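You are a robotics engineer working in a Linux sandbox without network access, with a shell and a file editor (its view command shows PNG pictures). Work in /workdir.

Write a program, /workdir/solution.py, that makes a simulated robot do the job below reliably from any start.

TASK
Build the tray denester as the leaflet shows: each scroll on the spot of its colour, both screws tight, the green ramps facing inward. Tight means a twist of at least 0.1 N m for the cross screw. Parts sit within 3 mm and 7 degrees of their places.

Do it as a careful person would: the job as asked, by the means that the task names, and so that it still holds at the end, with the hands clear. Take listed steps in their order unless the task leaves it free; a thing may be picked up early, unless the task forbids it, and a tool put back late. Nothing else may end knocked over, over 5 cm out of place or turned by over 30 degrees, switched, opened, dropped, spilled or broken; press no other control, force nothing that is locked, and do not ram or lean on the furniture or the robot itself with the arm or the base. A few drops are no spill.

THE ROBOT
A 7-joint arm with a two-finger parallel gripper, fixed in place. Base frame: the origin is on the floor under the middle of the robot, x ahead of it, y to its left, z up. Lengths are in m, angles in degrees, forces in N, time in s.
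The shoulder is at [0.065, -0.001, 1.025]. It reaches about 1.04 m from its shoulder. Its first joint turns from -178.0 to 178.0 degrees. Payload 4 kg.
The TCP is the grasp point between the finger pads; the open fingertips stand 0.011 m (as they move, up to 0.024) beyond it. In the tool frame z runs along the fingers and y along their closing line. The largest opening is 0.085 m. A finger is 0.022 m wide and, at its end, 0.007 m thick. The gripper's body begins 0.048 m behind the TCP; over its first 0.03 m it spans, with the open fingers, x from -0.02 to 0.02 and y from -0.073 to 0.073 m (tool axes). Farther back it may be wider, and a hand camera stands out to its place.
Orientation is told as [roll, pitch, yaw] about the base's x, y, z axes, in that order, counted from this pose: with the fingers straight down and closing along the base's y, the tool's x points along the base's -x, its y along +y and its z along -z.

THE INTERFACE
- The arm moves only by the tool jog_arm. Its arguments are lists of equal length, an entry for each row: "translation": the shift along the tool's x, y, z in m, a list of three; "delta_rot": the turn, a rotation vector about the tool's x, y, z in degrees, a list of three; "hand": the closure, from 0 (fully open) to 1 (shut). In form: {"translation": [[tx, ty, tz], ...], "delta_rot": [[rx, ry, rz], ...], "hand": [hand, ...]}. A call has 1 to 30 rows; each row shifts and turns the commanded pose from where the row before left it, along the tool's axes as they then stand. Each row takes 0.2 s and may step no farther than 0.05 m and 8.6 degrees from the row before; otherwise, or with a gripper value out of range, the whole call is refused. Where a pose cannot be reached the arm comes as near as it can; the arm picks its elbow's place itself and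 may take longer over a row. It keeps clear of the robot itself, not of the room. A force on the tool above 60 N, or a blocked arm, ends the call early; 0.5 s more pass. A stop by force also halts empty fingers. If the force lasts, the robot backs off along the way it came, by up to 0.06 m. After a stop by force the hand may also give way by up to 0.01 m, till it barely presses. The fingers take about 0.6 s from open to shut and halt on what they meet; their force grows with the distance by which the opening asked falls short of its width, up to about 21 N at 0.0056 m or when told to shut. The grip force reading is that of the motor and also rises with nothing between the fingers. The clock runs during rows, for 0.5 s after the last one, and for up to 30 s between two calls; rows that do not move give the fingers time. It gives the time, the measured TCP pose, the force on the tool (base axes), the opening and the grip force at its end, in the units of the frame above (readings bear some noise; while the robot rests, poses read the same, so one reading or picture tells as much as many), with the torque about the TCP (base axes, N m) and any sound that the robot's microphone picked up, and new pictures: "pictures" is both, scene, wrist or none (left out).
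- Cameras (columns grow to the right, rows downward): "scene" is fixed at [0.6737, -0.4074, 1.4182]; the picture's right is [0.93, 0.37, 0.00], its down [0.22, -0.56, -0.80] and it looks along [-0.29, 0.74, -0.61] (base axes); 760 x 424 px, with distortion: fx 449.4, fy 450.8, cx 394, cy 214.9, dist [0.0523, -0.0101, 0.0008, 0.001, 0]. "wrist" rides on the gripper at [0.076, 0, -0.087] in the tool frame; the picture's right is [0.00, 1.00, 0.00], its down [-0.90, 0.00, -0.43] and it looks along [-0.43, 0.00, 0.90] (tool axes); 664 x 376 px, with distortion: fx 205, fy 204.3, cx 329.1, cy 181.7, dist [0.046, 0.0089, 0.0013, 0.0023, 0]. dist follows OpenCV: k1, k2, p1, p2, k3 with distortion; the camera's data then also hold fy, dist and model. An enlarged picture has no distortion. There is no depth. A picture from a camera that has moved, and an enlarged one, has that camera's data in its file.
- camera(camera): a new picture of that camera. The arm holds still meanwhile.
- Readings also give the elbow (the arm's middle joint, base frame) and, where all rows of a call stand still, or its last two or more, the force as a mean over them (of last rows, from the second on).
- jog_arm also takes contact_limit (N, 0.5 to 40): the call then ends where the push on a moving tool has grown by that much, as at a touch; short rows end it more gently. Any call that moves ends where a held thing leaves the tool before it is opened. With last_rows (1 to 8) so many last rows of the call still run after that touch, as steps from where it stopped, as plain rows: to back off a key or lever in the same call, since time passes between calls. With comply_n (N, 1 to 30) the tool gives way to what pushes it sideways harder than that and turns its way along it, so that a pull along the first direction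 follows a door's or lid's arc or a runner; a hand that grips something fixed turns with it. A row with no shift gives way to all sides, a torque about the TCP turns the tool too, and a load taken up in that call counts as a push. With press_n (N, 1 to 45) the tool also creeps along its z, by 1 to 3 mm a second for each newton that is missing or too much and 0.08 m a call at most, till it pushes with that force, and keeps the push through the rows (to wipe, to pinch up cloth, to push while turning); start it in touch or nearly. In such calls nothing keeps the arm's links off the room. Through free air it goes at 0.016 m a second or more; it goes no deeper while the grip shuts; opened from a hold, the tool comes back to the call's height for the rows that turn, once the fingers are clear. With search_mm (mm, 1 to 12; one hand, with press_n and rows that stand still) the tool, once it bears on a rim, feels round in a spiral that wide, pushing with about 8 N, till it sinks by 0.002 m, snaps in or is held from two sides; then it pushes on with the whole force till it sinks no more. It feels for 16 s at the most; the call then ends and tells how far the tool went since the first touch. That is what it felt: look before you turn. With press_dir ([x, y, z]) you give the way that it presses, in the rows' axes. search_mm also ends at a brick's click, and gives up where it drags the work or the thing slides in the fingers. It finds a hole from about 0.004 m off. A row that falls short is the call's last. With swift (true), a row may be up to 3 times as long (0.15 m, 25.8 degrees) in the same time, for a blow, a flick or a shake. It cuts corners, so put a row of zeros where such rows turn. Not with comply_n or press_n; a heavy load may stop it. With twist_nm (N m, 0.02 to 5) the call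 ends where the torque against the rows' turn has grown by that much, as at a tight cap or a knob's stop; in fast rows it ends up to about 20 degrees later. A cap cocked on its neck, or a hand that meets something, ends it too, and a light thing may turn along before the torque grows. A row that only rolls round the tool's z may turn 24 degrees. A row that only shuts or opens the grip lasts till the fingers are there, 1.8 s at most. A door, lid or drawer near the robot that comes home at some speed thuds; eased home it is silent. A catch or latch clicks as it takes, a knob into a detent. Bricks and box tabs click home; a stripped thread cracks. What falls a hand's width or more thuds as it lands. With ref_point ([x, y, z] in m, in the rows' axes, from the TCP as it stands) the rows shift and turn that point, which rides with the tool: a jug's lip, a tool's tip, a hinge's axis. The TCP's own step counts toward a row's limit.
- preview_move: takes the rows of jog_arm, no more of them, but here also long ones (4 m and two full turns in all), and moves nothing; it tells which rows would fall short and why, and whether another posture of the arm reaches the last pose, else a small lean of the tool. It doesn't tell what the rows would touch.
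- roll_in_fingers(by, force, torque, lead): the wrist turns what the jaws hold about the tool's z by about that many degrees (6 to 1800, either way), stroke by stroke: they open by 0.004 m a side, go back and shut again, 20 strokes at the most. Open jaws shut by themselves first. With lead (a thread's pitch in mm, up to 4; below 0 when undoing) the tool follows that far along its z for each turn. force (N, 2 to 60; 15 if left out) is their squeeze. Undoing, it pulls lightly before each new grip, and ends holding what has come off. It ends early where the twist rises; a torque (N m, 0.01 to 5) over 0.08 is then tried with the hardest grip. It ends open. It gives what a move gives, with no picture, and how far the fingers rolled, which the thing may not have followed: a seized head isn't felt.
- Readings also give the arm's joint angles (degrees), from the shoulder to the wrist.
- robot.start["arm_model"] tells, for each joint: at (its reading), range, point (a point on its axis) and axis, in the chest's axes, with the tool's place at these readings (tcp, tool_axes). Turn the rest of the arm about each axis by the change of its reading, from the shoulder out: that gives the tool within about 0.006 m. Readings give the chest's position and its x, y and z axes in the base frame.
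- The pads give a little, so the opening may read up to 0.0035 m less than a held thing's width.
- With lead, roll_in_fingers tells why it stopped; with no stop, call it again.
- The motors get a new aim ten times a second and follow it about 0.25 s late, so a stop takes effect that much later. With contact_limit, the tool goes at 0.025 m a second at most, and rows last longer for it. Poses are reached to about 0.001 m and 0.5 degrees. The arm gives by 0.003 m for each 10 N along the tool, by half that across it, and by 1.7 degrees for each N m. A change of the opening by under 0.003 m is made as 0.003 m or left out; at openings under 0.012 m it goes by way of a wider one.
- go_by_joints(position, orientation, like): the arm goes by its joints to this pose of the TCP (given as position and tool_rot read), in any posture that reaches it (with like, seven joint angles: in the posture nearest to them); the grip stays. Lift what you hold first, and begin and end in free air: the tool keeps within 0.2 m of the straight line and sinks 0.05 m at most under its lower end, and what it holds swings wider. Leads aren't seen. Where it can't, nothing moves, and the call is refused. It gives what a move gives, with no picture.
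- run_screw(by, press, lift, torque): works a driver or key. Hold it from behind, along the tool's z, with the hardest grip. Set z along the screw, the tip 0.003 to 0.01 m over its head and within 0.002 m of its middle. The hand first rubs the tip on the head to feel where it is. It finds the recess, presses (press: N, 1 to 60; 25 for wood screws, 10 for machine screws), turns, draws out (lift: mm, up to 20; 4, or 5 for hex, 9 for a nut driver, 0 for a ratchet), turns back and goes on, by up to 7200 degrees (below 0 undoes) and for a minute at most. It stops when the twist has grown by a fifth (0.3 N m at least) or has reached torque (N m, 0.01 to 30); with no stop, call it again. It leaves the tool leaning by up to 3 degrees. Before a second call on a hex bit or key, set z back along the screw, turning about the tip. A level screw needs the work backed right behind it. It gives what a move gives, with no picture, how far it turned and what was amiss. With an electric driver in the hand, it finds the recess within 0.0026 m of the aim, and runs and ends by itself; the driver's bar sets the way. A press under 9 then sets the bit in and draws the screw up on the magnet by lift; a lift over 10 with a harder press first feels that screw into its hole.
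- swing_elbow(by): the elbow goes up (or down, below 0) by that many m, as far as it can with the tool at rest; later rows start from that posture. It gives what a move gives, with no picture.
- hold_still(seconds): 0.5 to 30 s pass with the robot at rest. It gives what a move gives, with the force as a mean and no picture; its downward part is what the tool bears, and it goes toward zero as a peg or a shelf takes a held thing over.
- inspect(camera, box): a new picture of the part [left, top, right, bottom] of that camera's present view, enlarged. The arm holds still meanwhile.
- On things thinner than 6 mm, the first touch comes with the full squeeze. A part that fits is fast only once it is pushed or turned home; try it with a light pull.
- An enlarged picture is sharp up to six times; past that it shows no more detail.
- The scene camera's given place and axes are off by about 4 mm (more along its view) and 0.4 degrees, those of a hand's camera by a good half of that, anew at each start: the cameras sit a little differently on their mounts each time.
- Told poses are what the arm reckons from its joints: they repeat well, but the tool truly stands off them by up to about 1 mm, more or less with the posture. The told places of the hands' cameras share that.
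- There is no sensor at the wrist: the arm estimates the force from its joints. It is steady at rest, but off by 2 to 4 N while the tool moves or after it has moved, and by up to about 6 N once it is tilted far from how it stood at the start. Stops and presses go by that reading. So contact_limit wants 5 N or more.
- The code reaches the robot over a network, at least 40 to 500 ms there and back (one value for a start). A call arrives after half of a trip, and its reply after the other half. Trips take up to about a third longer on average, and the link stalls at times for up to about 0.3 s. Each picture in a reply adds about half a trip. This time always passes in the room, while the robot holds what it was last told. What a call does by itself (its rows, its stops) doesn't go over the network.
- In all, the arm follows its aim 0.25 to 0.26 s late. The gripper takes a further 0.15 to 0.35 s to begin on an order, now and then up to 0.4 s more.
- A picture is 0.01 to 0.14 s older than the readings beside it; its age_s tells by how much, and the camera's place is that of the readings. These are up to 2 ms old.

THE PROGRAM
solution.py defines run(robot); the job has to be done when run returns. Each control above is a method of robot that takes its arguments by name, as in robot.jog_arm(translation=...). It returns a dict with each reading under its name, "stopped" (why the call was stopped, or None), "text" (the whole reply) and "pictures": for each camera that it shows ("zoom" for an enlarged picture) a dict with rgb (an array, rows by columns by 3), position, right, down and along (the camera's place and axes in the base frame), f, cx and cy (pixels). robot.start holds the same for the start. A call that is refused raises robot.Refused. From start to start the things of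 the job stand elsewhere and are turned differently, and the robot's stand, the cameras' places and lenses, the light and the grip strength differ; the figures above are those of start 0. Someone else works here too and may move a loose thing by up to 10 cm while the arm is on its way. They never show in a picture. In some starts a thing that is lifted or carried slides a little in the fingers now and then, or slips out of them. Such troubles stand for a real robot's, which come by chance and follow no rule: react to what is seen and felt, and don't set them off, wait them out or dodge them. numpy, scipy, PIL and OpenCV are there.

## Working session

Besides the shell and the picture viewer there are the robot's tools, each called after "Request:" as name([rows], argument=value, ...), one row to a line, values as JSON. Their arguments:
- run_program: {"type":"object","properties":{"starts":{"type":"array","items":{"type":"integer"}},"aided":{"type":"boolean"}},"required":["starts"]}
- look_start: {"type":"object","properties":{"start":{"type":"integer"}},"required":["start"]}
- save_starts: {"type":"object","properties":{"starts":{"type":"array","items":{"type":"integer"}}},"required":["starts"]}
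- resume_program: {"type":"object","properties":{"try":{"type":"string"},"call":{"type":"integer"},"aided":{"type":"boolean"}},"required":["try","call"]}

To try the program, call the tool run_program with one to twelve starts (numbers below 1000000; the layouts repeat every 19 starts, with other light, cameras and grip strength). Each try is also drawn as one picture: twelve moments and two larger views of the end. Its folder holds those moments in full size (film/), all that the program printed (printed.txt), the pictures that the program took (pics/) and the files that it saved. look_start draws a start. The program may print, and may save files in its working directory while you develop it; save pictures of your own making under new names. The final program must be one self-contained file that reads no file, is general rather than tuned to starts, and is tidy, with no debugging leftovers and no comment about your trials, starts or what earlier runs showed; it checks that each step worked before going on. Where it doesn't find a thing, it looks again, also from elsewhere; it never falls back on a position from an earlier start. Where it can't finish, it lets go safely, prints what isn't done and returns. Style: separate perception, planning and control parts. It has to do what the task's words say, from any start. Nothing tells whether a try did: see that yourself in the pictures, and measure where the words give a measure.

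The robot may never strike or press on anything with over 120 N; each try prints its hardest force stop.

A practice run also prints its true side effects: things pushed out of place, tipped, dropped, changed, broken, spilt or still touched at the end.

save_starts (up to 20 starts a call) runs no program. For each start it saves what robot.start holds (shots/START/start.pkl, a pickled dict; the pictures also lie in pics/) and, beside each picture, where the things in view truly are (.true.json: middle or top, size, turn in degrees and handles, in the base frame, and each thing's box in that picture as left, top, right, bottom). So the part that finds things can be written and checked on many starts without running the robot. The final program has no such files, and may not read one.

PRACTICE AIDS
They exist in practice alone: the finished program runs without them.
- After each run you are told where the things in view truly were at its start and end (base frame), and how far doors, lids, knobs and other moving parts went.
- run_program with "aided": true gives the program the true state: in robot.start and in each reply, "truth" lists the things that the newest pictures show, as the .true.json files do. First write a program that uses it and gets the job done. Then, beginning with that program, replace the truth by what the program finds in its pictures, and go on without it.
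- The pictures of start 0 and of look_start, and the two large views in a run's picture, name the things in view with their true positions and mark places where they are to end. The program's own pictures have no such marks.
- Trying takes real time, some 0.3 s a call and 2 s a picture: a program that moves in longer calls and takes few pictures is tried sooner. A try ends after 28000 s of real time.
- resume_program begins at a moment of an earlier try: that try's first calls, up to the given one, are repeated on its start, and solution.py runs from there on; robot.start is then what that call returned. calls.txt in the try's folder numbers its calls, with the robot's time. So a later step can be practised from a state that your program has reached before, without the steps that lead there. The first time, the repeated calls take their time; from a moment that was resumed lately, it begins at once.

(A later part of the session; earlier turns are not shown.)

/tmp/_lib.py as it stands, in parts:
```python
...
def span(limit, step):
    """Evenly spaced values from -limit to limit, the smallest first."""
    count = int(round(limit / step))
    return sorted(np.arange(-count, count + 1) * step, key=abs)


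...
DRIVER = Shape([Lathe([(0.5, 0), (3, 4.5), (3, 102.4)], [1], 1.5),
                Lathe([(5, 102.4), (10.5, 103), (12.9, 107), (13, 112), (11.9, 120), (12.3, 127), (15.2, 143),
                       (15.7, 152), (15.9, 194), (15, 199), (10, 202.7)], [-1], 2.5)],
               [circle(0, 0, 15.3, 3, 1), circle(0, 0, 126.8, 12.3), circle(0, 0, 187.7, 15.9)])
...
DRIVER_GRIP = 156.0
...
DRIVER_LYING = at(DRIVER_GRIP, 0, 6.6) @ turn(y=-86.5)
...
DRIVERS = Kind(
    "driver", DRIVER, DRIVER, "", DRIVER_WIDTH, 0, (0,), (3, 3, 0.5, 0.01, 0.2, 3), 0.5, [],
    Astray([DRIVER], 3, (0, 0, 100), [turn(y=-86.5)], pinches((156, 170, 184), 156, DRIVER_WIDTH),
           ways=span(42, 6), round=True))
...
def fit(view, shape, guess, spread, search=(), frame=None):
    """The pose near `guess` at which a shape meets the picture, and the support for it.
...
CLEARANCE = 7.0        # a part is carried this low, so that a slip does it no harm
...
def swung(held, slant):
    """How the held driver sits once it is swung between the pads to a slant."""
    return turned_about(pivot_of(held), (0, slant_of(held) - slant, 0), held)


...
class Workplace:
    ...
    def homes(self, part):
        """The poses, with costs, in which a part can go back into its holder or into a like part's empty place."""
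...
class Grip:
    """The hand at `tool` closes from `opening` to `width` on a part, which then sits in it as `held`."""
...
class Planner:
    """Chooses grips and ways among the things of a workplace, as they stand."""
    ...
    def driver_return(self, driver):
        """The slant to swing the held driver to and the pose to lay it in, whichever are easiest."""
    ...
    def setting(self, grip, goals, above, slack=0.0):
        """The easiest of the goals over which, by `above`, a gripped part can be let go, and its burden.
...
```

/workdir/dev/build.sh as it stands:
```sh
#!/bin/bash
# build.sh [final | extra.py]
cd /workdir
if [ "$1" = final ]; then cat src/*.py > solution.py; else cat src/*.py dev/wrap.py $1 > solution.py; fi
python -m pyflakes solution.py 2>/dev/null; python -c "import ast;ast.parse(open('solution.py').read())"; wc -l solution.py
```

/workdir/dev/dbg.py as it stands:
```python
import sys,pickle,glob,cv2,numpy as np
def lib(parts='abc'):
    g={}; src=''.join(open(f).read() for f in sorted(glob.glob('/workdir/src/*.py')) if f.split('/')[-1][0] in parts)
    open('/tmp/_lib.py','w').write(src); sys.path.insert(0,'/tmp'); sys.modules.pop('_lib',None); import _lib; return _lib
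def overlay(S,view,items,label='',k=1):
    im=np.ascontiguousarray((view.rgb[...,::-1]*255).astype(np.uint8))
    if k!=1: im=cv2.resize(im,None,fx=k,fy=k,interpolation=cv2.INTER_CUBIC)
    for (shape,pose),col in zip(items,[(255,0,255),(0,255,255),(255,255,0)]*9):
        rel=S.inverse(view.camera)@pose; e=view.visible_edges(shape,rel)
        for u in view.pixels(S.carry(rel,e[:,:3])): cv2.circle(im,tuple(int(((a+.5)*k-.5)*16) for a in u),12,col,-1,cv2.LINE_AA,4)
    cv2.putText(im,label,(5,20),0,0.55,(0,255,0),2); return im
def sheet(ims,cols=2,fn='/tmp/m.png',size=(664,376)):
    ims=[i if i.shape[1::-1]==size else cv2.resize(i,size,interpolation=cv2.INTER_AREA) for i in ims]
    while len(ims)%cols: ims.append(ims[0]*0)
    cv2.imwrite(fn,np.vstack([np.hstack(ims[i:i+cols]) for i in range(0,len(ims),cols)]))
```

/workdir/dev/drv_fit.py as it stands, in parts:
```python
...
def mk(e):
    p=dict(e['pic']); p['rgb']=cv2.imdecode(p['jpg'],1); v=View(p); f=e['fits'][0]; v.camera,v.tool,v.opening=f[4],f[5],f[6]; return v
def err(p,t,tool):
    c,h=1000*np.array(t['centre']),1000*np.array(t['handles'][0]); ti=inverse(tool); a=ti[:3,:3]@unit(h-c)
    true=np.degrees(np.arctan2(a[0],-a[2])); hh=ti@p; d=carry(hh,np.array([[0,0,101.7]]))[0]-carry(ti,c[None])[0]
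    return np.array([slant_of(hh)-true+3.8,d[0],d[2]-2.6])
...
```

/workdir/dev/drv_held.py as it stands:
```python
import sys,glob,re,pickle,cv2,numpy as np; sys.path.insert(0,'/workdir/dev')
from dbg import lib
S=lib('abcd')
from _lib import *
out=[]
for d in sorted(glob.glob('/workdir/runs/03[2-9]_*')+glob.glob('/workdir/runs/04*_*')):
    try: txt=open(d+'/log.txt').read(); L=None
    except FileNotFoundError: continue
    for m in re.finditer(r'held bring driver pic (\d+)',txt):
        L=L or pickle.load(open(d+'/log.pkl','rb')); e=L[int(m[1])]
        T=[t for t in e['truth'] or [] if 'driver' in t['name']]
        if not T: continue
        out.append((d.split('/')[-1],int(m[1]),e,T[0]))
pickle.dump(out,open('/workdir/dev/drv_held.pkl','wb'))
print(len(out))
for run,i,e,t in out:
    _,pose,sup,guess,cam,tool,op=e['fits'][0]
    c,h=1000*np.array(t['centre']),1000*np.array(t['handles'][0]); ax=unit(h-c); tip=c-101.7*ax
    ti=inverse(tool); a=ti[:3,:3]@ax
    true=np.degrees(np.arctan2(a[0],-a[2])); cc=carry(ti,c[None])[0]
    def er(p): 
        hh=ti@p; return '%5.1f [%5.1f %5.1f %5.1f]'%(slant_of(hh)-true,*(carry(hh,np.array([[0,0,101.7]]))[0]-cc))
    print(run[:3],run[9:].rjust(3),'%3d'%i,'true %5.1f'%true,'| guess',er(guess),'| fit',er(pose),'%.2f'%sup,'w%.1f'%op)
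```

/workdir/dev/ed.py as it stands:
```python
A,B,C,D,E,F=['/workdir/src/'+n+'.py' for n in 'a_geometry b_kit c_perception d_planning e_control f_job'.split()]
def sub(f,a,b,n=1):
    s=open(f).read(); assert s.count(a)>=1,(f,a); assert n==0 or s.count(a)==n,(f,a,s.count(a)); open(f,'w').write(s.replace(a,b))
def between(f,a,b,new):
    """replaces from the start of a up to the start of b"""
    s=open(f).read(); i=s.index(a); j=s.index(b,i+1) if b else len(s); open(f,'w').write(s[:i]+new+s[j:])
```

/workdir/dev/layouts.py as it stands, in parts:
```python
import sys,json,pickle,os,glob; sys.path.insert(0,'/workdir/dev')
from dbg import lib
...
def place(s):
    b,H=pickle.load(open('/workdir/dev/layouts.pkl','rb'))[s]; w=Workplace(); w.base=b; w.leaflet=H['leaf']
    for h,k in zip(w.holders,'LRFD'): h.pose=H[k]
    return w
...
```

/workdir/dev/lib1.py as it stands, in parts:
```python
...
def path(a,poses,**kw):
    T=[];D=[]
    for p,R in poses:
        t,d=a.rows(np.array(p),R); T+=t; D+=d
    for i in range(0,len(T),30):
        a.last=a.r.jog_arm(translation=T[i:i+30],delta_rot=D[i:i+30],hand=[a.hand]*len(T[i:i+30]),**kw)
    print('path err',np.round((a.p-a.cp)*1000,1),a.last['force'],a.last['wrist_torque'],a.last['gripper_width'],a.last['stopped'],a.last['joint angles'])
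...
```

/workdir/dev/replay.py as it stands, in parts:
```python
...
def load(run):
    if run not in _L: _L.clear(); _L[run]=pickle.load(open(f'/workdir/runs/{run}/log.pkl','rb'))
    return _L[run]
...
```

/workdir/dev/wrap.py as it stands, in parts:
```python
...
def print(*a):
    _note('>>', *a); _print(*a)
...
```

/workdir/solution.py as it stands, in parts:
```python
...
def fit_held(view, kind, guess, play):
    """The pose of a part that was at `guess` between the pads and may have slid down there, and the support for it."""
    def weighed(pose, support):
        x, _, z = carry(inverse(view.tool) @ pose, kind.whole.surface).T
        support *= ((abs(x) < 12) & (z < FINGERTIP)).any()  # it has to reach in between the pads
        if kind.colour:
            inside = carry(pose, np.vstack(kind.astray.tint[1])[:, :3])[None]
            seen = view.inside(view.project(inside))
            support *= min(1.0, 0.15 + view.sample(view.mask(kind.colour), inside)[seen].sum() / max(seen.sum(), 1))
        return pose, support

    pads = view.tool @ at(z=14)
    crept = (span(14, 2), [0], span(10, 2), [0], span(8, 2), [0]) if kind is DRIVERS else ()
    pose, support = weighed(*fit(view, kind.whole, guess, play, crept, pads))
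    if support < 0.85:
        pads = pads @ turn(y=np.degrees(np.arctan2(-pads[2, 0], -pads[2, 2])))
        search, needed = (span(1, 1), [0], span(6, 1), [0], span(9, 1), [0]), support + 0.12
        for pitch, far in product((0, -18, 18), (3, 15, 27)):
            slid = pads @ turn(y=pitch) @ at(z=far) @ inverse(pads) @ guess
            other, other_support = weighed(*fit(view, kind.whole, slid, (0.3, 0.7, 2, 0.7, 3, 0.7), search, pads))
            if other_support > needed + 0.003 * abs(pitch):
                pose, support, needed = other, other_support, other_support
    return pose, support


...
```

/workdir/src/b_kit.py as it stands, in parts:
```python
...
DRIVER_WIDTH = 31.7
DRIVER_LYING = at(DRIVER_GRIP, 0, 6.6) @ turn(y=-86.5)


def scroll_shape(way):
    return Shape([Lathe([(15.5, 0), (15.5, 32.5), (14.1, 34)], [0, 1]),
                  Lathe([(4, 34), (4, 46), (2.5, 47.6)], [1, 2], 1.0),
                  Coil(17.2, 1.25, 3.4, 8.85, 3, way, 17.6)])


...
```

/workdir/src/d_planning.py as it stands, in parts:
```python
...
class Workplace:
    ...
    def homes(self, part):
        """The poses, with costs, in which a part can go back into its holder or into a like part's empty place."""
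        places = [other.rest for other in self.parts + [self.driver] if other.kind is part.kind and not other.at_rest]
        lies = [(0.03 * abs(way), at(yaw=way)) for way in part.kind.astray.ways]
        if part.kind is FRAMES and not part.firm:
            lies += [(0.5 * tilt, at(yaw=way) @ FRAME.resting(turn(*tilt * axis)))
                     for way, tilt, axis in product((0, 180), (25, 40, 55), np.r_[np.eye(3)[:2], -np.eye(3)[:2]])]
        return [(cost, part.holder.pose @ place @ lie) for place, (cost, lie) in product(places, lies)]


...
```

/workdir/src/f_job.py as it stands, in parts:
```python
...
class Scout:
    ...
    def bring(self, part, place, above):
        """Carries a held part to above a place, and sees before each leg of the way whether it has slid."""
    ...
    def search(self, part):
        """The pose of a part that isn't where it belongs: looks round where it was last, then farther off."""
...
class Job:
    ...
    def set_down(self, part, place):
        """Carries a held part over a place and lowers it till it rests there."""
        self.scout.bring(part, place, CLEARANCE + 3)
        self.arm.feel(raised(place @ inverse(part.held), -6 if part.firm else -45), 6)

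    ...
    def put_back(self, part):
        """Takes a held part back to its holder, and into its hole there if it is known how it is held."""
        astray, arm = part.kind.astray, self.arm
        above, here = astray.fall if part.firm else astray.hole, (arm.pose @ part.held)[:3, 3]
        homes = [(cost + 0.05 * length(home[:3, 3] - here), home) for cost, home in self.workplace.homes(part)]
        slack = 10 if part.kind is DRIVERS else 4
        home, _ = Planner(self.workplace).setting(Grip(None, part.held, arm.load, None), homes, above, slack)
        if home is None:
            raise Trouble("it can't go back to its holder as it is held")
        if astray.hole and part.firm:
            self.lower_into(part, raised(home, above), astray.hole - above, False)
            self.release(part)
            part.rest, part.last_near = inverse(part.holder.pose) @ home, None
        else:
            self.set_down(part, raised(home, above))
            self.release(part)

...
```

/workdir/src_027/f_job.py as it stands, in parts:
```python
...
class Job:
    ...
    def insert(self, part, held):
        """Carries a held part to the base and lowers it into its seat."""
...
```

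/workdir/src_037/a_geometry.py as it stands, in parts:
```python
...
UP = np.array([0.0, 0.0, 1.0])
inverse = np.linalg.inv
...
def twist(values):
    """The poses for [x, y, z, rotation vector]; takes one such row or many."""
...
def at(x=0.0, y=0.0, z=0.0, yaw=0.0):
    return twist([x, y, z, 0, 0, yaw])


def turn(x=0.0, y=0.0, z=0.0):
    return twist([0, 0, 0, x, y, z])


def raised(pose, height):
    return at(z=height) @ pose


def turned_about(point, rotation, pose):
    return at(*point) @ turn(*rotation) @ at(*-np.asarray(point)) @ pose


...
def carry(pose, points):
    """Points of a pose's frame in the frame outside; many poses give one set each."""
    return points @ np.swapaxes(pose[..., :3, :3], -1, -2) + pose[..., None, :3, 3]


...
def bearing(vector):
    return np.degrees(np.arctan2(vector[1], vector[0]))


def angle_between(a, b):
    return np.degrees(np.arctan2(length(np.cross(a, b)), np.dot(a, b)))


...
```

```bash
cd /workdir && grep -n "def resting" -A8 src/a_geometry.py; grep -n "def turned_about" -A4 src/a_geometry.py; python - <<'EOF'
import sys; sys.path.insert(0,'/workdir/dev')
from ed import *
sub(D,'''        places = [other.rest for other in self.parts + [self.driver] if other.kind is part.kind and not other.at_rest]
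        lies = [(0.03 * abs(way), at(yaw=way)) for way in part.kind.astray.ways]
''','''        places = [other.rest for other in self.parts + [self.driver] if other.kind is part.kind and not other.at_rest]
        lies = [(0.03 * abs(way), at(yaw=way)) for way in part.kind.astray.ways]
        if part.kind is DRIVERS and part.held is not None:
            lies += [(cost + 3 * abs(tilt), DRIVER_TILTED[tilt] @ lie) for cost, lie in lies for tilt in DRIVER_TILTED]
''')
sub(B,'''DRIVER_LYING = at(DRIVER_GRIP, 0, 6.6) @ turn(y=-86.5)
''','''DRIVER_LYING = at(DRIVER_GRIP, 0, 6.6) @ turn(y=-86.5)
DRIVER_TILTED = {tilt: turned_about((-14, 0, 195) if tilt < 0 else (0, 0, 0), (0, tilt, 0), at())
                 for tilt in (-12, -8, -4, 4, 8)}  # with only its butt or its tip on the bench
''')
sub(F,'slack = 10 if part.kind is DRIVERS else 4','slack = 18 if part.kind is DRIVERS else 4')
sub(F,'''        """Carries a held part over a place and lowers it till it rests there."""
        self.scout.bring(part, place, CLEARANCE + 3)
''','''        """Carries a held part over a place and lowers it till it rests there, or the fingertips do."""
        lack = Planner(self.workplace).lack(place @ inverse(part.held), self.arm.opening)
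        self.scout.bring(part, raised(place, lack), CLEARANCE + 3)
''')
EOF
cat > dev/drv_back.py <<'EOF'
import sys,glob,re; sys.path.insert(0,'/workdir/dev')
from layouts import *
for t,m in DRIVER_TILTED.items():
    p=DRIVER_LYING@m; b=carry(p,DRIVER.surface); print(t,'low %.1f'%b[:,2].min(),'tip',p[:3,3].round(),'grip',carry(p,np.array([[0,0,156.]]))[0].round())
for d in sorted(sum((glob.glob(f'/workdir/runs/{r}_*') for r in sys.argv[1:]),[])):
    txt=open(d+'/log.txt').read(); m=re.search(r'held use_driver driver pic (\d+) sup ([\d.]+) d (.*?) at',txt); L=pickle.load(open(d+'/log.pkl','rb'))
    _,pose,sup,guess,cam,tool,op=L[int(m[1])]['fits'][0]
    s=int(d.split('start')[1]); w=place(s%19)
    t=[t for e in L for t in e['truth'] or [] if 'driver' in t['name']][0]; c,h=1000*np.array(t['centre']),1000*np.array(t['handles'][0])
    w.driver.holder.pose=at(*h[:2],740,bearing(c-h))
    for p in w.parts[:8]: p.placed=True
    dr=w.driver; pl=Planner(w); dr.held=swung(inverse(tool)@guess,0); pl=Planner(w); slant,dr.rest=pl.driver_return(dr); out=[]
    g=swung(dr.held,slant)
    for dx,dz,pitch in ((0,0,0),(-11,-12,6),(11,12,-6),(11,-12,8),(-11,12,-8),(0,0,10),(0,0,-10)):
        pads=at(z=14); dr.held=pads@twist((dx,0,dz,0,pitch,0))@inverse(pads)@g
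        home,c=pl.setting(Grip(None,dr.held,31.5,None),w.homes(dr),0,18)
        out.append('-' if home is None else 'l%.0f t%.0f c%.0f'%(pl.lack(home@inverse(dr.held),31.5),86.5-angle_between(home[:3,2],UP),c))
    print(s,'slant',slant,out,flush=True)
EOF
python dev/drv_back.py 041
```

```text
270:    def resting(self, attitude):
271-        """The pose in which the shape, turned to an attitude, rests on the plane z = 0 over the origin."""
272-        pose = attitude @ at(*-self.middle)
273-        return raised(pose, -carry(pose, self.surface)[:, 2].min())
274-
275-
276-def box(half_x, half_y, z0, z1, spacing=3.0, x=0.0, y=0.0):
277-    return Block(product((x - half_x, x + half_x), (y - half_y, y + half_y), (z0, z1)), spacing)
278-
70:def turned_about(point, rotation, pose):
71-    return at(*point) @ turn(*rotation) @ at(*-np.asarray(point)) @ pose
72-
73-
74-def differ(a, b, limits):
-12 low 2.9 tip [151.   0.  47.] grip [-3.  0. 24.]
-8 low 2.8 tip [154.   0.  34.] grip [-2.  0. 22.]
-4 low 2.7 tip [155.   0.  20.] grip [-1.  0. 19.]
4 low 4.2 tip [156.   0.   7.] grip [ 1.  0. 27.]
8 low 4.6 tip [156.   0.   7.] grip [ 3.  0. 38.]
113 slant 90 ['l2 t0 c3', 'l16 t0 c5', 'l0 t0 c3', 'l15 t0 c4', 'l0 t0 c4', 'l7 t0 c6', 'l4 t0 c4']
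116 slant 90 ['l0 t0 c3', 'l10 t0 c3', 'l0 t0 c3', 'l9 t0 c3', 'l0 t0 c4', 'l0 t0 c3', 'l0 t0 c4']
121 slant 90 ['l0 t0 c2', 'l9 t0 c2', 'l0 t0 c3', 'l8 t0 c2', 'l0 t0 c3', 'l0 t0 c2', 'l0 t0 c4']
125 slant 114 ['l1 t0 c18', 'l0 t8 c42', 'l0 t0 c8', 'l0 t8 c37', 'l0 t0 c9', 'l16 t0 c37', 'l2 t0 c18']
126 slant 90 ['l0 t0 c2', 'l9 t0 c2', 'l0 t0 c3', 'l8 t0 c2', 'l0 t0 c3', 'l0 t0 c2', 'l0 t0 c3']
127 slant 90 ['l0 t0 c2', 'l9 t0 c2', 'l0 t0 c3', 'l8 t0 c2', 'l0 t0 c3', 'l0 t0 c2', 'l0 t0 c3']
128 slant 90 ['l0 t0 c2', 'l11 t0 c2', 'l0 t0 c3', 'l8 t0 c2', 'l0 t0 c3', 'l0 t0 c2', 'l0 t0 c3']
129 slant 90 ['l0 t0 c2', 'l13 t0 c3', 'l0 t0 c3', 'l12 t0 c3', 'l0 t0 c3', 'l1 t0 c3', 'l0 t0 c4']
130 slant 90 ['l0 t0 c3', 'l10 t0 c3', 'l0 t0 c3', 'l9 t0 c3', 'l0 t0 c4', 'l0 t0 c3', 'l0 t0 c4']
131 slant 90 ['l0 t0 c2', 'l11 t0 c2', 'l0 t0 c2', 'l10 t0 c4', 'l0 t0 c3', 'l0 t0 c2', 'l0 t0 c3']
132 slant 98 ['l2 t0 c3', 'l14 t0 c4', 'l0 t0 c4', 'l15 t0 c4', 'l0 t0 c5', 'l2 t0 c3', 'l3 t0 c5']
133 slant 82 ['l0 t0 c3', 'l13 t0 c3', 'l0 t0 c4', 'l9 t0 c4', 'l0 t0 c4', 'l0 t0 c4', 'l1 t0 c4']
```

```bash
cd /workdir && python - <<'EOF'
import sys; sys.path.insert(0,'/workdir/dev')
from ed import *
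between(B,'DRIVER_TILTED = ','\n\ndef scroll_shape','''DRIVER_TILTS = [(3 * abs(tilt), turned_about((-14, 0, 195) if tilt < 0 else (0, 0, 0), (0, tilt, 0), at()))
                for tilt in (-12, -8, -4, 4, 8)]  # with their costs; only its butt or its tip is then on the bench
''')
sub(D,'''            lies += [(cost + 3 * abs(tilt), DRIVER_TILTED[tilt] @ lie) for cost, lie in lies for tilt in DRIVER_TILTED]
''','''            lies += [(cost + more, tilt @ lie) for (cost, lie), (more, tilt) in product(lies, DRIVER_TILTS)]
''')
EOF
sed -i '/^for t,m in DRIVER_TILTED/,+1d' dev/drv_back.py
grep -h -B7 -A6 "^>> The driver" runs/041_start132/log.txt | grep -v Tz | cut -c1-140; echo; grep -h -B5 -A12 "^>> The top" runs/041_start130/log.txt | grep -v Tz | cut -c1-140; echo; grep -h "held .* driver" runs/041_start1{13,16,25,26,29}/log.txt | cut -c1-100 | awk 'NR%1==0' | grep -A2 use_driver
```

```text
227 t648  feel<grasp [811.3, 249.1, 773.6] [-15.2, 5.3, 136.3] w44.4 F [-1.1, 0.2, 1.0] j [8, 31, -12, 60, -55]   
228 t650  open_to<close_on [811.7, 249.2, 774.5] [-15.2, 5.4, 136.3] w32.9 F [-0.4, 0.2, 1.0] j [8, 31, -12, 60, -56]   
229 t651  go<move [811.5, 249.0, 781.1] [-15.1, 5.4, 136.3] w32.9 F [-0.8, -0.3, -1.1] j [8, 31, -12, 61, -56]   
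   held bring driver pic 77 sup 0.75 d [0.4, -0.8, 0.5, 0.0, 0.0, -2.2] at [697.1, 351.0, 752.8]
231 t658  bring<swing_driver [727.2, 311.7, 790.4] [-18.8, 0.4, -169.7] w32.9 F [-0.6, -0.8, 1.0] j [-5, 25, -13, 77, -4]   
232 t665  bring<swing_driver [608.7, 375.9, 837.8] [-32.4, 16.9, -120.4] w32.9 F [0.5, 0.0, -1.2] j [-21, 38, -15, 82, 45]   
   held bring driver pic 78 sup 0.51 d [-2.3, -0.6, 3.9, 0.0, -2.0, -1.7] at [535.1, 248.3, 780.1]
>> The driver: it has shifted in the fingers.
235 t668  go<move [608.8, 376.3, 845.2] [-32.4, 16.9, -120.4] w32.9 F [-0.6, -0.2, -0.3] j [-21, 37, -15, 82, 45]   
236 t680  bring<set_down [819.1, 250.8, 803.5] [-15.1, 5.4, 136.6] w32.9 F [0.8, -0.9, 1.5] j [7, 24, -10, 66, -57]   
237 t684  feel<set_down [818.4, 251.0, 774.4] [-15.1, 5.4, 136.6] w32.9 F [-0.7, 1.0, 2.0] j [7, 26, -10, 63, -56] STOP stopped in row 13: t
238 t685  open_to<release [818.5, 251.0, 774.3] [-15.1, 5.4, 136.6] w42.1 F [0.2, 1.2, 1.5] j [7, 26, -10, 63, -56]   
239 t687  go<move [819.0, 250.5, 829.3] [-15.1, 5.5, 136.6] w42.1 F [-0.2, 0.0, 0.1] j [7, 22, -10, 70, -57]   

619 t1413  open_to<close_on [402.0, 718.6, 769.3] [0.1, 18.1, -118.3] w22.1 F [0.8, 1.8, 1.2] j [-11, 35, 13, 55, -8]   
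620 t1414  go<move [402.0, 718.5, 776.8] [0.1, 17.9, -118.3] w22.1 F [-0.4, 1.1, -0.4] j [-11, 34, 13, 56, -8]   
   held bring top frame pic 138 sup 0.66 d [0.4, -0.9, -0.4, 0.0, -0.0, -0.0] at [330.8, 761.4, 759.7]
622 t1427  bring<lower_into [398.4, 566.8, 933.5] [0.0, 17.8, -125.4] w22.1 F [1.2, 2.2, -0.6] j [-10, 70, 11, 51, -12]   
   held bring top frame pic 139 sup 0.46 d [-0.8, -1.0, 12.1, 0.6, 5.1, 0.6] at [334.9, 621.2, 905.3]
>> The top frame: it has shifted in the fingers.
625 t1430  go<move [398.7, 567.4, 941.3] [0.0, 17.9, -125.4] w22.1 F [1.5, 1.6, -1.2] j [-11, 70, 11, 52, -12]   
626 t1441  bring<set_down [401.7, 718.6, 798.9] [-0.1, 18.3, -118.5] w22.1 F [1.1, -0.1, 0.4] j [-10, 34, 13, 57, -8]   
627 t1444  feel<set_down [402.1, 719.4, 782.7] [-0.1, 18.5, -118.6] w22.1 F [1.1, 0.2, 1.7] j [-10, 35, 13, 55, -8] STOP stopped in row 9: t
628 t1445  open_to<release [401.7, 718.6, 782.6] [-0.1, 18.5, -118.6] w31.1 F [1.6, 0.5, 1.5] j [-10, 35, 13, 55, -8]   
629 t1447  go<move [401.6, 718.7, 837.7] [-0.2, 18.5, -118.5] w31.1 F [0.9, 3.2, 0.1] j [-11, 32, 12, 61, -7]   
630 t1448  open_to<search [401.1, 719.0, 837.4] [0.0, 18.1, -118.5] w84.8 F [0.8, 1.2, 0.3] j [-11, 31, 12, 62, -7]   
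631 t1453  go<travel [165.1, 580.9, 983.5] [-0.2, 0.1, -100.5] w84.8 F [2.4, 0.9, 0.6] j [-15, 56, 10, 81, -6]   
   fit sight BOARD pic 140 sup 1.00 d [0.1, 0.1, -0.0, 0.0, 0.0, -0.0] at [169.2, 605.9, 739.9]
   fit sight BOARD pic 140 sup 0.45 d [-10.5, 1.6, -0.0, 0.0, -0.0, 4.0] at [240.5, 548.2, 739.9]
   fit sight BOARD pic 140 sup 0.08 d [3.4, -8.5, 0.0, -0.0, 0.0, 5.7] at [77.2, 627.0, 739.9]
633 t1459  go<travel [582.1, 152.8, 982.0] [-0.1, 0.0, -163.4] w84.8 F [1.0, 2.0, 1.1] j [2, 69, -1, 75, 1]   

   held use_driver driver pic 89 sup 0.44 d [5.6, 2.0, 10.6, -0.0, -6.0, 0.3] at [461.5, 471.4, 842.
   held bring driver pic 90 sup 0.70 d [1.8, 0.9, -3.8, 0.0, 2.0, 0.9] at [458.8, 472.0, 842.6]
   held bring driver pic 91 sup 0.68 d [-0.2, 0.0, 0.1, -0.0, 0.0, 0.0] at [550.4, 412.4, 802.2]
--
   held use_driver driver pic 127 sup 0.60 d [2.2, -0.5, -7.8, -0.0, 6.0, -0.0] at [413.9, 440.8, 83
   held bring driver pic 128 sup 0.65 d [-1.0, 0.0, 0.9, 0.0, -2.0, -0.0] at [417.2, 437.6, 833.5]
   held bring driver pic 129 sup 0.71 d [-0.9, 0.0, 0.7, -0.0, -2.0, 0.0] at [530.5, 374.9, 812.9]
--
   held use_driver driver pic 88 sup 0.72 d [9.4, -0.7, 11.4, 0.0, -2.0, -0.1] at [485.1, 438.8, 843
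   held bring driver pic 89 sup 0.76 d [-0.2, -0.1, 0.5, 0.0, -0.0, -0.1] at [484.9, 439.2, 843.3]
   held bring driver pic 90 sup 0.78 d [-0.8, -0.1, 1.6, 0.0, -2.0, -0.3] at [553.5, 325.5, 814.2]
--
   held use_driver driver pic 91 sup 0.69 d [2.8, -0.4, -4.9, 0.0, 2.0, 0.3] at [383.6, 469.7, 836.7
   held bring driver pic 92 sup 0.66 d [0.1, -0.0, -0.4, -0.0, -0.0, 0.0] at [383.8, 469.5, 837.1]
   held bring driver pic 93 sup 0.66 d [0.2, -0.1, -0.4, -0.0, -0.0, 0.0] at [491.3, 412.6, 813.2]
--
   held use_driver driver pic 88 sup 0.62 d [8.0, 1.7, 9.0, -0.0, -2.0, 0.8] at [453.5, 476.0, 838.6
   held bring driver pic 89 sup 0.71 d [0.2, 0.1, -0.6, -0.0, -0.0, 0.0] at [453.7, 475.7, 839.1]
   held bring driver pic 90 sup 0.74 d [0.3, 0.1, -0.7, -0.0, -0.0, -0.0] at [547.2, 409.1, 802.6]
```

```bash
cd /workdir && sed -i 's/^for run,i,e,t in out:$/for run,i,e,t in out[:0]:/; s/held bring driver pic/held \\w+ driver pic/' dev/drv_held.py && python dev/drv_held.py && cat > dev/drv_fit3.py <<'EOF'
from drv_fit import *
IN_HAND = (1.5, 0.7, 0.7, 0.01, 0.01, 0.7)
rest=[c for k,c in enumerate(C) if c[0][:3]>='036' and k%3==0 and not any(c is s for s in sel) and 31<c[2]['fits'][0][6]<34.5]
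for name,search in (('now',(span(14,2),[0],span(10,2),[0],span(8,2),[0])),('wide',(span(14,2),[0],span(14,2),[0],span(8,2),[0])),('wide+y',(span(14,2),span(2,2),span(14,2),[0],span(8,2),[0])),('wide+y+yaw',(span(14,2),span(2,2),span(14,2),[0],span(8,2),span(2,2)))):
  for which,cases in (('swung',sel),('other',rest)):
    R=[];t0=time.time()
    for run,i,e,t in cases:
        _,pose,sup,guess,cam,tool,op=e['fits'][0]
        p,s=fit(mk(e),DRIVER,guess,IN_HAND,search,tool@at(z=14)); R.append((*err(p if s>0.4 else guess,t,tool),s))
    R=np.array(R); print(name,which,len(R),'rms',np.sqrt((R[:,:3]**2).mean(0)).round(1),'n>6',(abs(R[:,:3]).max(1)>6).sum(),'sup',np.percentile(R[:,3],[0,10,50]).round(2),'%.1fs'%((time.time()-t0)/len(R)),flush=True)
EOF
cd dev && python drv_fit3.py
```

```text
607
now swung 65 rms [2.1 2.1 1.8] n>6 5 sup [0.34 0.5  0.64] 0.2s
now other 82 rms [3.  2.3 1.7] n>6 6 sup [0.36 0.52 0.64] 0.2s
wide swung 65 rms [2.  1.6 1.3] n>6 3 sup [0.34 0.5  0.65] 0.2s
wide other 82 rms [2.9 1.9 1.2] n>6 4 sup [0.42 0.52 0.64] 0.2s
wide+y swung 65 rms [1.4 1.1 0.8] n>6 1 sup [0.43 0.6  0.65] 0.3s
wide+y other 82 rms [2.7 1.8 1.2] n>6 3 sup [0.43 0.55 0.64] 0.2s
wide+y+yaw swung 65 rms [1.4 1.1 0.8] n>6 1 sup [0.45 0.61 0.65] 0.5s
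wide+y+yaw other 82 rms [2.7 2.3 1.4] n>6 3 sup [0.45 0.57 0.65] 0.5s
```

```bash
cd /workdir && python - <<'EOF'
import sys; sys.path.insert(0,'/workdir/dev')
from ed import *
sub(C,'crept = (span(14, 2), [0], span(10, 2), [0], span(8, 2), [0])','crept = (span(14, 2), span(2, 2), span(14, 2), [0], span(8, 2), [0])')
EOF
awk 'length>120' src/*.py; dev/build.sh dev/x_trace.py; python -c "import ast;ast.parse(open('/workdir/solution.py').read())"
```

```text
2456 solution.py
```

Request:
run_program(starts=[121,133,132,134,135,136], aided=true)

```text
start 121: the program ran to its end; ended at 1993 s after 737 calls; force stops 0; side effects: none; picture: runs/042_start121/film.png
truly, at the start (base frame, m): blue scroll middle [0.086, 0.487, 0.784], turned -44.0 degrees; blue scroll middle [0.23, 0.351, 0.784], turned -44.0 degrees; yellow scroll middle [0.134, 0.442, 0.784], turned -44.0 degrees; yellow scroll middle [0.182, 0.396, 0.784], turned -44.0 degrees; guide rod middle [0.135, 0.538, 0.813], turned -44.0 degrees; guide rod middle [0.182, 0.493, 0.813], turned -44.0 degrees; guide rod middle [0.23, 0.447, 0.813], turned -44.0 degrees; guide rod middle [0.278, 0.402, 0.813], turned -44.0 degrees; bearing bar middle [0.561, 0.049, 0.772], turned -50.0 degrees; end guide middle [0.675, 0.023, 0.795], turned -50.0 degrees; bearing bar middle [0.65, -0.056, 0.772], turned -50.0 degrees; end guide middle [0.721, -0.031, 0.795], turned -50.0 degrees; top frame middle [0.299, 0.615, 0.757], turned -27.0 degrees; cross screw middle [0.594, 0.118, 0.771], turned -50.0 degrees; cross screw middle [0.63, 0.076, 0.771], turned -50.0 degrees; parts board middle [0.632, 0.019, 0.758], turned -50.0 degrees
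truly, at the end (base frame, m): blue scroll middle [0.382, 0.312, 0.794], turned -45.0 degrees; blue scroll middle [0.53, 0.346, 0.794], turned -44.0 degrees; yellow scroll middle [0.439, 0.256, 0.794], turned -47.0 degrees; yellow scroll middle [0.473, 0.402, 0.794], turned -45.0 degrees; guide rod middle [0.361, 0.347, 0.841], turned -45.0 degrees; guide rod middle [0.474, 0.234, 0.841], turned -45.0 degrees; guide rod middle [0.438, 0.424, 0.841], turned -45.0 degrees; guide rod middle [0.551, 0.31, 0.84], turned -45.0 degrees; bearing bar middle [0.502, 0.374, 0.81], turned -46.0 degrees; end guide middle [0.4, 0.385, 0.805], turned 135.0 degrees; bearing bar middle [0.411, 0.284, 0.81], turned -46.0 degrees; end guide middle [0.513, 0.272, 0.805], turned -45.0 degrees; top frame middle [0.456, 0.329, 0.899], turned 135.0 degrees; cross screw middle [0.411, 0.284, 0.809], turned 133.0 degrees; leaflet middle [0.706, 0.504, 0.873], turned -30.0 degrees; cross screwdriver middle [0.669, 0.187, 0.755], turned 118.0 degrees
The yellow scroll: it doesn't go in.
The driver: it has slipped from the fingers.
The driver: it has slipped from the fingers.
real 1930 s, robot 1993 s, placed 15, pictures 198

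start 133: the program ran to its end; ended at 3201 s after 732 calls; force stops 0; side effects: none; picture: runs/042_start133/film.png
truly, at the start (base frame, m): blue scroll middle [0.107, 0.606, 0.784], turned -45.0 degrees; blue scroll middle [0.248, 0.467, 0.784], turned -45.0 degrees; yellow scroll middle [0.154, 0.56, 0.784], turned -45.0 degrees; yellow scroll middle [0.201, 0.513, 0.784], turned -45.0 degrees; guide rod middle [0.156, 0.656, 0.813], turned -45.0 degrees; guide rod middle [0.203, 0.61, 0.813], turned -45.0 degrees; guide rod middle [0.25, 0.563, 0.813], turned -45.0 degrees; guide rod middle [0.297, 0.517, 0.813], turned -45.0 degrees; bearing bar middle [0.547, 0.17, 0.772], turned -51.0 degrees; end guide middle [0.66, 0.141, 0.795], turned -51.0 degrees; bearing bar middle [0.634, 0.063, 0.772], turned -51.0 degrees; end guide middle [0.704, 0.087, 0.795], turned -51.0 degrees; top frame middle [0.32, 0.682, 0.757], turned -53.0 degrees; cross screw middle [0.581, 0.238, 0.771], turned -51.0 degrees; cross screw middle [0.616, 0.196, 0.771], turned -51.0 degrees; parts board middle [0.202, 0.561, 0.75], turned -45.0 degrees
truly, at the end (base frame, m): blue scroll middle [0.418, 0.418, 0.794], turned -45.0 degrees; blue scroll middle [0.565, 0.451, 0.794], turned -44.0 degrees; yellow scroll middle [0.474, 0.362, 0.794], turned -45.0 degrees; yellow scroll middle [0.508, 0.508, 0.794], turned -44.0 degrees; guide rod middle [0.156, 0.656, 0.813], turned -45.0 degrees; guide rod middle [0.203, 0.61, 0.813], turned -45.0 degrees; guide rod middle [0.25, 0.563, 0.813], turned -45.0 degrees; guide rod middle [0.297, 0.517, 0.813], turned -45.0 degrees; bearing bar middle [0.537, 0.479, 0.81], turned 135.0 degrees; end guide middle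 [0.66, 0.141, 0.795], turned -51.0 degrees; bearing bar middle [0.445, 0.39, 0.81], turned 135.0 degrees; end guide middle [0.704, 0.087, 0.795], turned -51.0 degrees; top frame middle [0.32, 0.682, 0.757], turned -53.0 degrees; cross screw middle [0.523, 0.621, 0.744], turned 74.0 degrees; cross screw middle [0.616, 0.195, 0.771], turned -51.0 degrees; parts board middle [0.617, 0.138, 0.758], turned -51.0 degrees
The cross screw: it doesn't show in its seat.
The cross screw: the fingers can't get at it.
The cross screw: the fingers can't get at it.
The cross screw: the fingers can't get at it.
The cross screw: the fingers can't get at it.
Traceback (most recent call last):
  File "solution.py", line 2422, in run
    try: _run(_Robot(robot))
         ~~~~^^^^^^^^^^^^^^^
  File "solution.py", line 2361, in run
    job.build()
    ~~~~~~~~~^^
  File "solution.py", line 2354, in build
    self.persist(part, self.fit_part)
    ~~~~~~~~~~~~^^^^^^^^^^^^^^^^^^^^^
  File "solution.py", line 2455, in _p
    _note('== PART', (self.workplace.parts + [self.workplace.driver]).index(part), part.kind.name, 'call', self.arm.robot.k); _per(self, part, step)
                                                                                                                              ~~~~^^^^^^^^^^^^^^^^^^
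  File "solution.py", line 2201, in persist
    if step(part):
       ~~~~^^^^^^
  File "solution.py", line 2225, in fit_part
    pose = scout.find(part)
  File "solution.py", line 2034, in find
    return part.kind.astray.righted(self.search(part))
                                    ~~~~~~~~~~~^^^^^^
  File "solution.py", line 2019, in search
    views, found = self.survey(part, middles[k], size + 25, 20 + 0.4 * size)
                   ~~~~~~~~~~~^^^^^^^^^^^^^^^^^^^^^^^^^^^^^^^^^^^^^^^^^^^^^^
  File "solution.py", line 2000, in survey
    self.stand_back(pose)
    ~~~~~~~~~~~~~~~^^^^^^
  File "solution.py", line 1864, in stand_back
    self.travel(within_reach(planner.skimming([pose], hand_points(round(self.arm.opening)), 15)[0]))
    ~~~~~~~~~~~^^^^^^^^^^^^^^^^^^^^^^^^^^^^^^^^^^^^^^^^^^^^^^^^^^^^^^^^^^^^^^^^^^^^^^^^^^^^^^^^^^^^^
  File "solution.py", line 1842, in travel
    arm.lift_elbow()
    ~~~~~~~~~~~~~~^^
  File "solution.py", line 1781, in lift_elbow
    self.call("swing_elbow", self.aim, by=0.4)
    ~~~~~~~~~^^^^^^^^^^^^^^^^^^^^^^^^^^^^^^^^^
  File "solution.py", line 1718, in call
    self.reading = getattr(self.robot, name)(**arguments)
                   ~~~~~~~~~~~~~~~~~~~~~~~~~^^^^^^^^^^^^^
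  File "solution.py", line 2401, in call
    if s.last['time'] - s.start['time'] > 3200: raise SystemError('time cap')
                                                ^^^^^^^^^^^^^^^^^^^^^^^^^^^^^
SystemError: time cap

real 2993 s, robot 3201 s, placed 6, pictures 284

start 132: the program ran to its end; ended at 1675 s after 621 calls; force stops 0; side effects: none; picture: runs/042_start132/film.png
truly, at the start (base frame, m): blue scroll middle [0.095, 0.636, 0.784], turned -51.0 degrees; blue scroll middle [0.22, 0.483, 0.784], turned -51.0 degrees; yellow scroll middle [0.136, 0.585, 0.784], turned -51.0 degrees; yellow scroll middle [0.178, 0.534, 0.784], turned -51.0 degrees; guide rod middle [0.149, 0.68, 0.813], turned -51.0 degrees; guide rod middle [0.191, 0.629, 0.813], turned -51.0 degrees; guide rod middle [0.232, 0.578, 0.813], turned -51.0 degrees; guide rod middle [0.274, 0.527, 0.813], turned -51.0 degrees; bearing bar middle [0.576, 0.137, 0.772], turned -33.0 degrees; end guide middle [0.693, 0.144, 0.795], turned -33.0 degrees; bearing bar middle [0.691, 0.061, 0.772], turned -33.0 degrees; end guide middle [0.751, 0.105, 0.795], turned -33.0 degrees; top frame middle [0.335, 0.728, 0.757], turned -56.0 degrees; parts board middle [0.184, 0.581, 0.75], turned -51.0 degrees
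truly, at the end (base frame, m): blue scroll middle [0.417, 0.418, 0.794], turned -45.0 degrees; blue scroll middle [0.565, 0.452, 0.794], turned -45.0 degrees; yellow scroll middle [0.474, 0.361, 0.794], turned -45.0 degrees; yellow scroll middle [0.508, 0.509, 0.794], turned -45.0 degrees; guide rod middle [0.397, 0.453, 0.84], turned -45.0 degrees; guide rod middle [0.51, 0.34, 0.841], turned -38.0 degrees; guide rod middle [0.473, 0.53, 0.841], turned -45.0 degrees; guide rod middle [0.586, 0.416, 0.841], turned -45.0 degrees; bearing bar middle [0.537, 0.48, 0.81], turned 134.0 degrees; end guide middle [0.435, 0.492, 0.805], turned 135.0 degrees; bearing bar middle [0.445, 0.389, 0.81], turned 134.0 degrees; end guide middle [0.548, 0.379, 0.805], turned -45.0 degrees; top frame middle [0.491, 0.435, 0.899], turned 135.0 degrees; cross screw middle [0.446, 0.39, 0.809], turned 126.0 degrees; leaflet middle [0.768, 0.534, 0.873], turned -52.0 degrees; parts board middle [0.184, 0.581, 0.75], turned -51.0 degrees
The driver: it has shifted in the fingers.
real 1562 s, robot 1675 s, placed 15, pictures 159

start 134: the program ran to its end; ended at 1402 s after 562 calls; force stops 0; side effects: none; picture: runs/042_start134/film.png
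truly, at the start (base frame, m): blue scroll middle [0.486, 0.501, 0.784], turned -86.0 degrees; blue scroll middle [0.499, 0.304, 0.784], turned -86.0 degrees; yellow scroll middle [0.49, 0.435, 0.784], turned -86.0 degrees; yellow scroll middle [0.494, 0.37, 0.784], turned -86.0 degrees; guide rod middle [0.556, 0.506, 0.813], turned -86.0 degrees; guide rod middle [0.56, 0.44, 0.813], turned -86.0 degrees; guide rod middle [0.564, 0.374, 0.813], turned -86.0 degrees; guide rod middle [0.569, 0.308, 0.813], turned -86.0 degrees; bearing bar middle [0.523, -0.224, 0.772], turned -87.0 degrees; end guide middle [0.597, -0.314, 0.795], turned -87.0 degrees; bearing bar middle [0.53, -0.362, 0.772], turned -87.0 degrees; end guide middle [0.601, -0.384, 0.795], turned -87.0 degrees; top frame middle [0.753, 0.371, 0.757], turned -105.0 degrees; cross screw middle [0.591, -0.19, 0.771], turned -87.0 degrees; cross screw middle [0.594, -0.245, 0.771], turned -87.0 degrees; parts board middle [0.527, 0.405, 0.75], turned -86.0 degrees
truly, at the end (base frame, m): blue scroll middle [0.591, 0.1, 0.794], turned -90.0 degrees; blue scroll middle [0.719, 0.021, 0.794], turned -89.0 degrees; yellow scroll middle [0.591, 0.02, 0.794], turned -90.0 degrees; yellow scroll middle [0.719, 0.101, 0.794], turned -90.0 degrees; guide rod middle [0.601, 0.14, 0.841], turned -90.0 degrees; guide rod middle [0.601, -0.02, 0.841], turned -90.0 degrees; guide rod middle [0.709, 0.14, 0.84], turned -90.0 degrees; guide rod middle [0.709, -0.02, 0.84], turned -90.0 degrees; bearing bar middle [0.719, 0.061, 0.81], turned 89.0 degrees; end guide middle [0.655, 0.14, 0.805], turned 90.0 degrees; bearing bar middle [0.592, 0.06, 0.81], turned 89.0 degrees; end guide middle [0.655, -0.02,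 0.805], turned -90.0 degrees; top frame middle [0.655, 0.06, 0.899], turned -90.0 degrees; cross screw middle [0.719, 0.06, 0.809], turned 27.0 degrees; cross screw middle [0.591, 0.06, 0.809], turned 92.0 degrees; leaflet middle [0.918, 0.01, 0.873], turned -90.0 degrees
real 1326 s, robot 1402 s, placed 15, pictures 140

start 135: the program ran to its end; ended at 1359 s after 548 calls; force stops 0; side effects: none; picture: runs/042_start135/film.png
truly, at the start (base frame, m): blue scroll middle [0.027, 0.59, 0.784], turned -44.0 degrees; blue scroll middle [0.169, 0.452, 0.784], turned -44.0 degrees; yellow scroll middle [0.074, 0.544, 0.784], turned -44.0 degrees; yellow scroll middle [0.121, 0.498, 0.784], turned -44.0 degrees; guide rod middle [0.075, 0.64, 0.813], turned -44.0 degrees; guide rod middle [0.123, 0.594, 0.813], turned -44.0 degrees; guide rod middle [0.17, 0.548, 0.813], turned -44.0 degrees; guide rod middle [0.217, 0.502, 0.813], turned -44.0 degrees; bearing bar middle [0.496, 0.123, 0.772], turned -44.0 degrees; end guide middle [0.612, 0.108, 0.795], turned -44.0 degrees; bearing bar middle [0.594, 0.027, 0.772], turned -44.0 degrees; end guide middle [0.662, 0.059, 0.795], turned -44.0 degrees; top frame middle [0.317, 0.626, 0.757], turned -50.0 degrees; cross screw middle [0.523, 0.195, 0.771], turned -44.0 degrees; cross screw middle [0.562, 0.157, 0.771], turned -44.0 degrees; parts board middle [0.57, 0.1, 0.758], turned -44.0 degrees
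truly, at the end (base frame, m): blue scroll middle [0.382, 0.383, 0.794], turned -44.0 degrees; blue scroll middle [0.53, 0.417, 0.794], turned -45.0 degrees; yellow scroll middle [0.439, 0.326, 0.794], turned -45.0 degrees; yellow scroll middle [0.473, 0.473, 0.794], turned -45.0 degrees; guide rod middle [0.361, 0.418, 0.841], turned -45.0 degrees; guide rod middle [0.475, 0.305, 0.841], turned -46.0 degrees; guide rod middle [0.438, 0.494, 0.841], turned -45.0 degrees; guide rod middle [0.551, 0.381, 0.841], turned -45.0 degrees; bearing bar middle [0.502, 0.445, 0.81], turned 135.0 degrees; end guide middle [0.399, 0.456, 0.805], turned 135.0 degrees; bearing bar middle [0.41, 0.354, 0.81], turned 134.0 degrees; end guide middle [0.513, 0.343, 0.805], turned -45.0 degrees; top frame middle [0.456, 0.4, 0.899], turned -45.0 degrees; cross screw middle [0.501, 0.445, 0.809], turned 137.0 degrees; cross screw middle [0.411, 0.354, 0.809], turned 137.0 degrees; leaflet middle [0.629, 0.639, 0.873], turned -53.0 degrees
real 1246 s, robot 1358 s, placed 15, pictures 141

start 136: the program ran to its end; ended at 1360 s after 564 calls; force stops 0; side effects: none; picture: runs/042_start136/film.png
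truly, at the start (base frame, m): blue scroll middle [0.047, 0.47, 0.784], turned -53.0 degrees; blue scroll middle [0.166, 0.312, 0.784], turned -53.0 degrees; yellow scroll middle [0.086, 0.417, 0.784], turned -53.0 degrees; yellow scroll middle [0.126, 0.365, 0.784], turned -53.0 degrees; guide rod middle [0.102, 0.512, 0.813], turned -53.0 degrees; guide rod middle [0.142, 0.46, 0.813], turned -53.0 degrees; guide rod middle [0.182, 0.407, 0.813], turned -53.0 degrees; guide rod middle [0.222, 0.354, 0.813], turned -53.0 degrees; bearing bar middle [0.486, 0.045, 0.772], turned -56.0 degrees; end guide middle [0.596, 0.006, 0.795], turned -56.0 degrees; bearing bar middle [0.563, -0.07, 0.772], turned -56.0 degrees; end guide middle [0.635, -0.052, 0.795], turned -56.0 degrees; top frame middle [0.265, 0.581, 0.757], turned -17.0 degrees; cross screw middle [0.557, 0.064, 0.771], turned -56.0 degrees; parts board middle [0.134, 0.412, 0.75], turned -53.0 degrees; hoop rest middle [0.265, 0.581, 0.746], turned -17.0 degrees
truly, at the end (base frame, m): blue scroll middle [0.348, 0.277, 0.794], turned -45.0 degrees; blue scroll middle [0.495, 0.311, 0.794], turned -45.0 degrees; yellow scroll middle [0.404, 0.22, 0.794], turned -45.0 degrees; yellow scroll middle [0.438, 0.367, 0.794], turned -45.0 degrees; guide rod middle [0.326, 0.312, 0.841], turned -45.0 degrees; guide rod middle [0.439, 0.199, 0.841], turned -45.0 degrees; guide rod middle [0.402, 0.388, 0.841], turned -45.0 degrees; guide rod middle [0.515, 0.275, 0.841], turned -45.0 degrees; bearing bar middle [0.466, 0.339, 0.81], turned -45.0 degrees; end guide middle [0.365, 0.35, 0.805], turned 135.0 degrees; bearing bar middle [0.376, 0.248, 0.81], turned -46.0 degrees; end guide middle [0.478, 0.237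, 0.805], turned -45.0 degrees; top frame middle [0.421, 0.293, 0.899], turned -45.0 degrees; cross screw middle [0.466, 0.339, 0.809], turned 27.0 degrees; cross screw middle [0.375, 0.248, 0.809], turned 128.0 degrees; leaflet middle [0.63, 0.367, 0.873], turned -44.0 degrees
real 1265 s, robot 1360 s, placed 15, pictures 144
```

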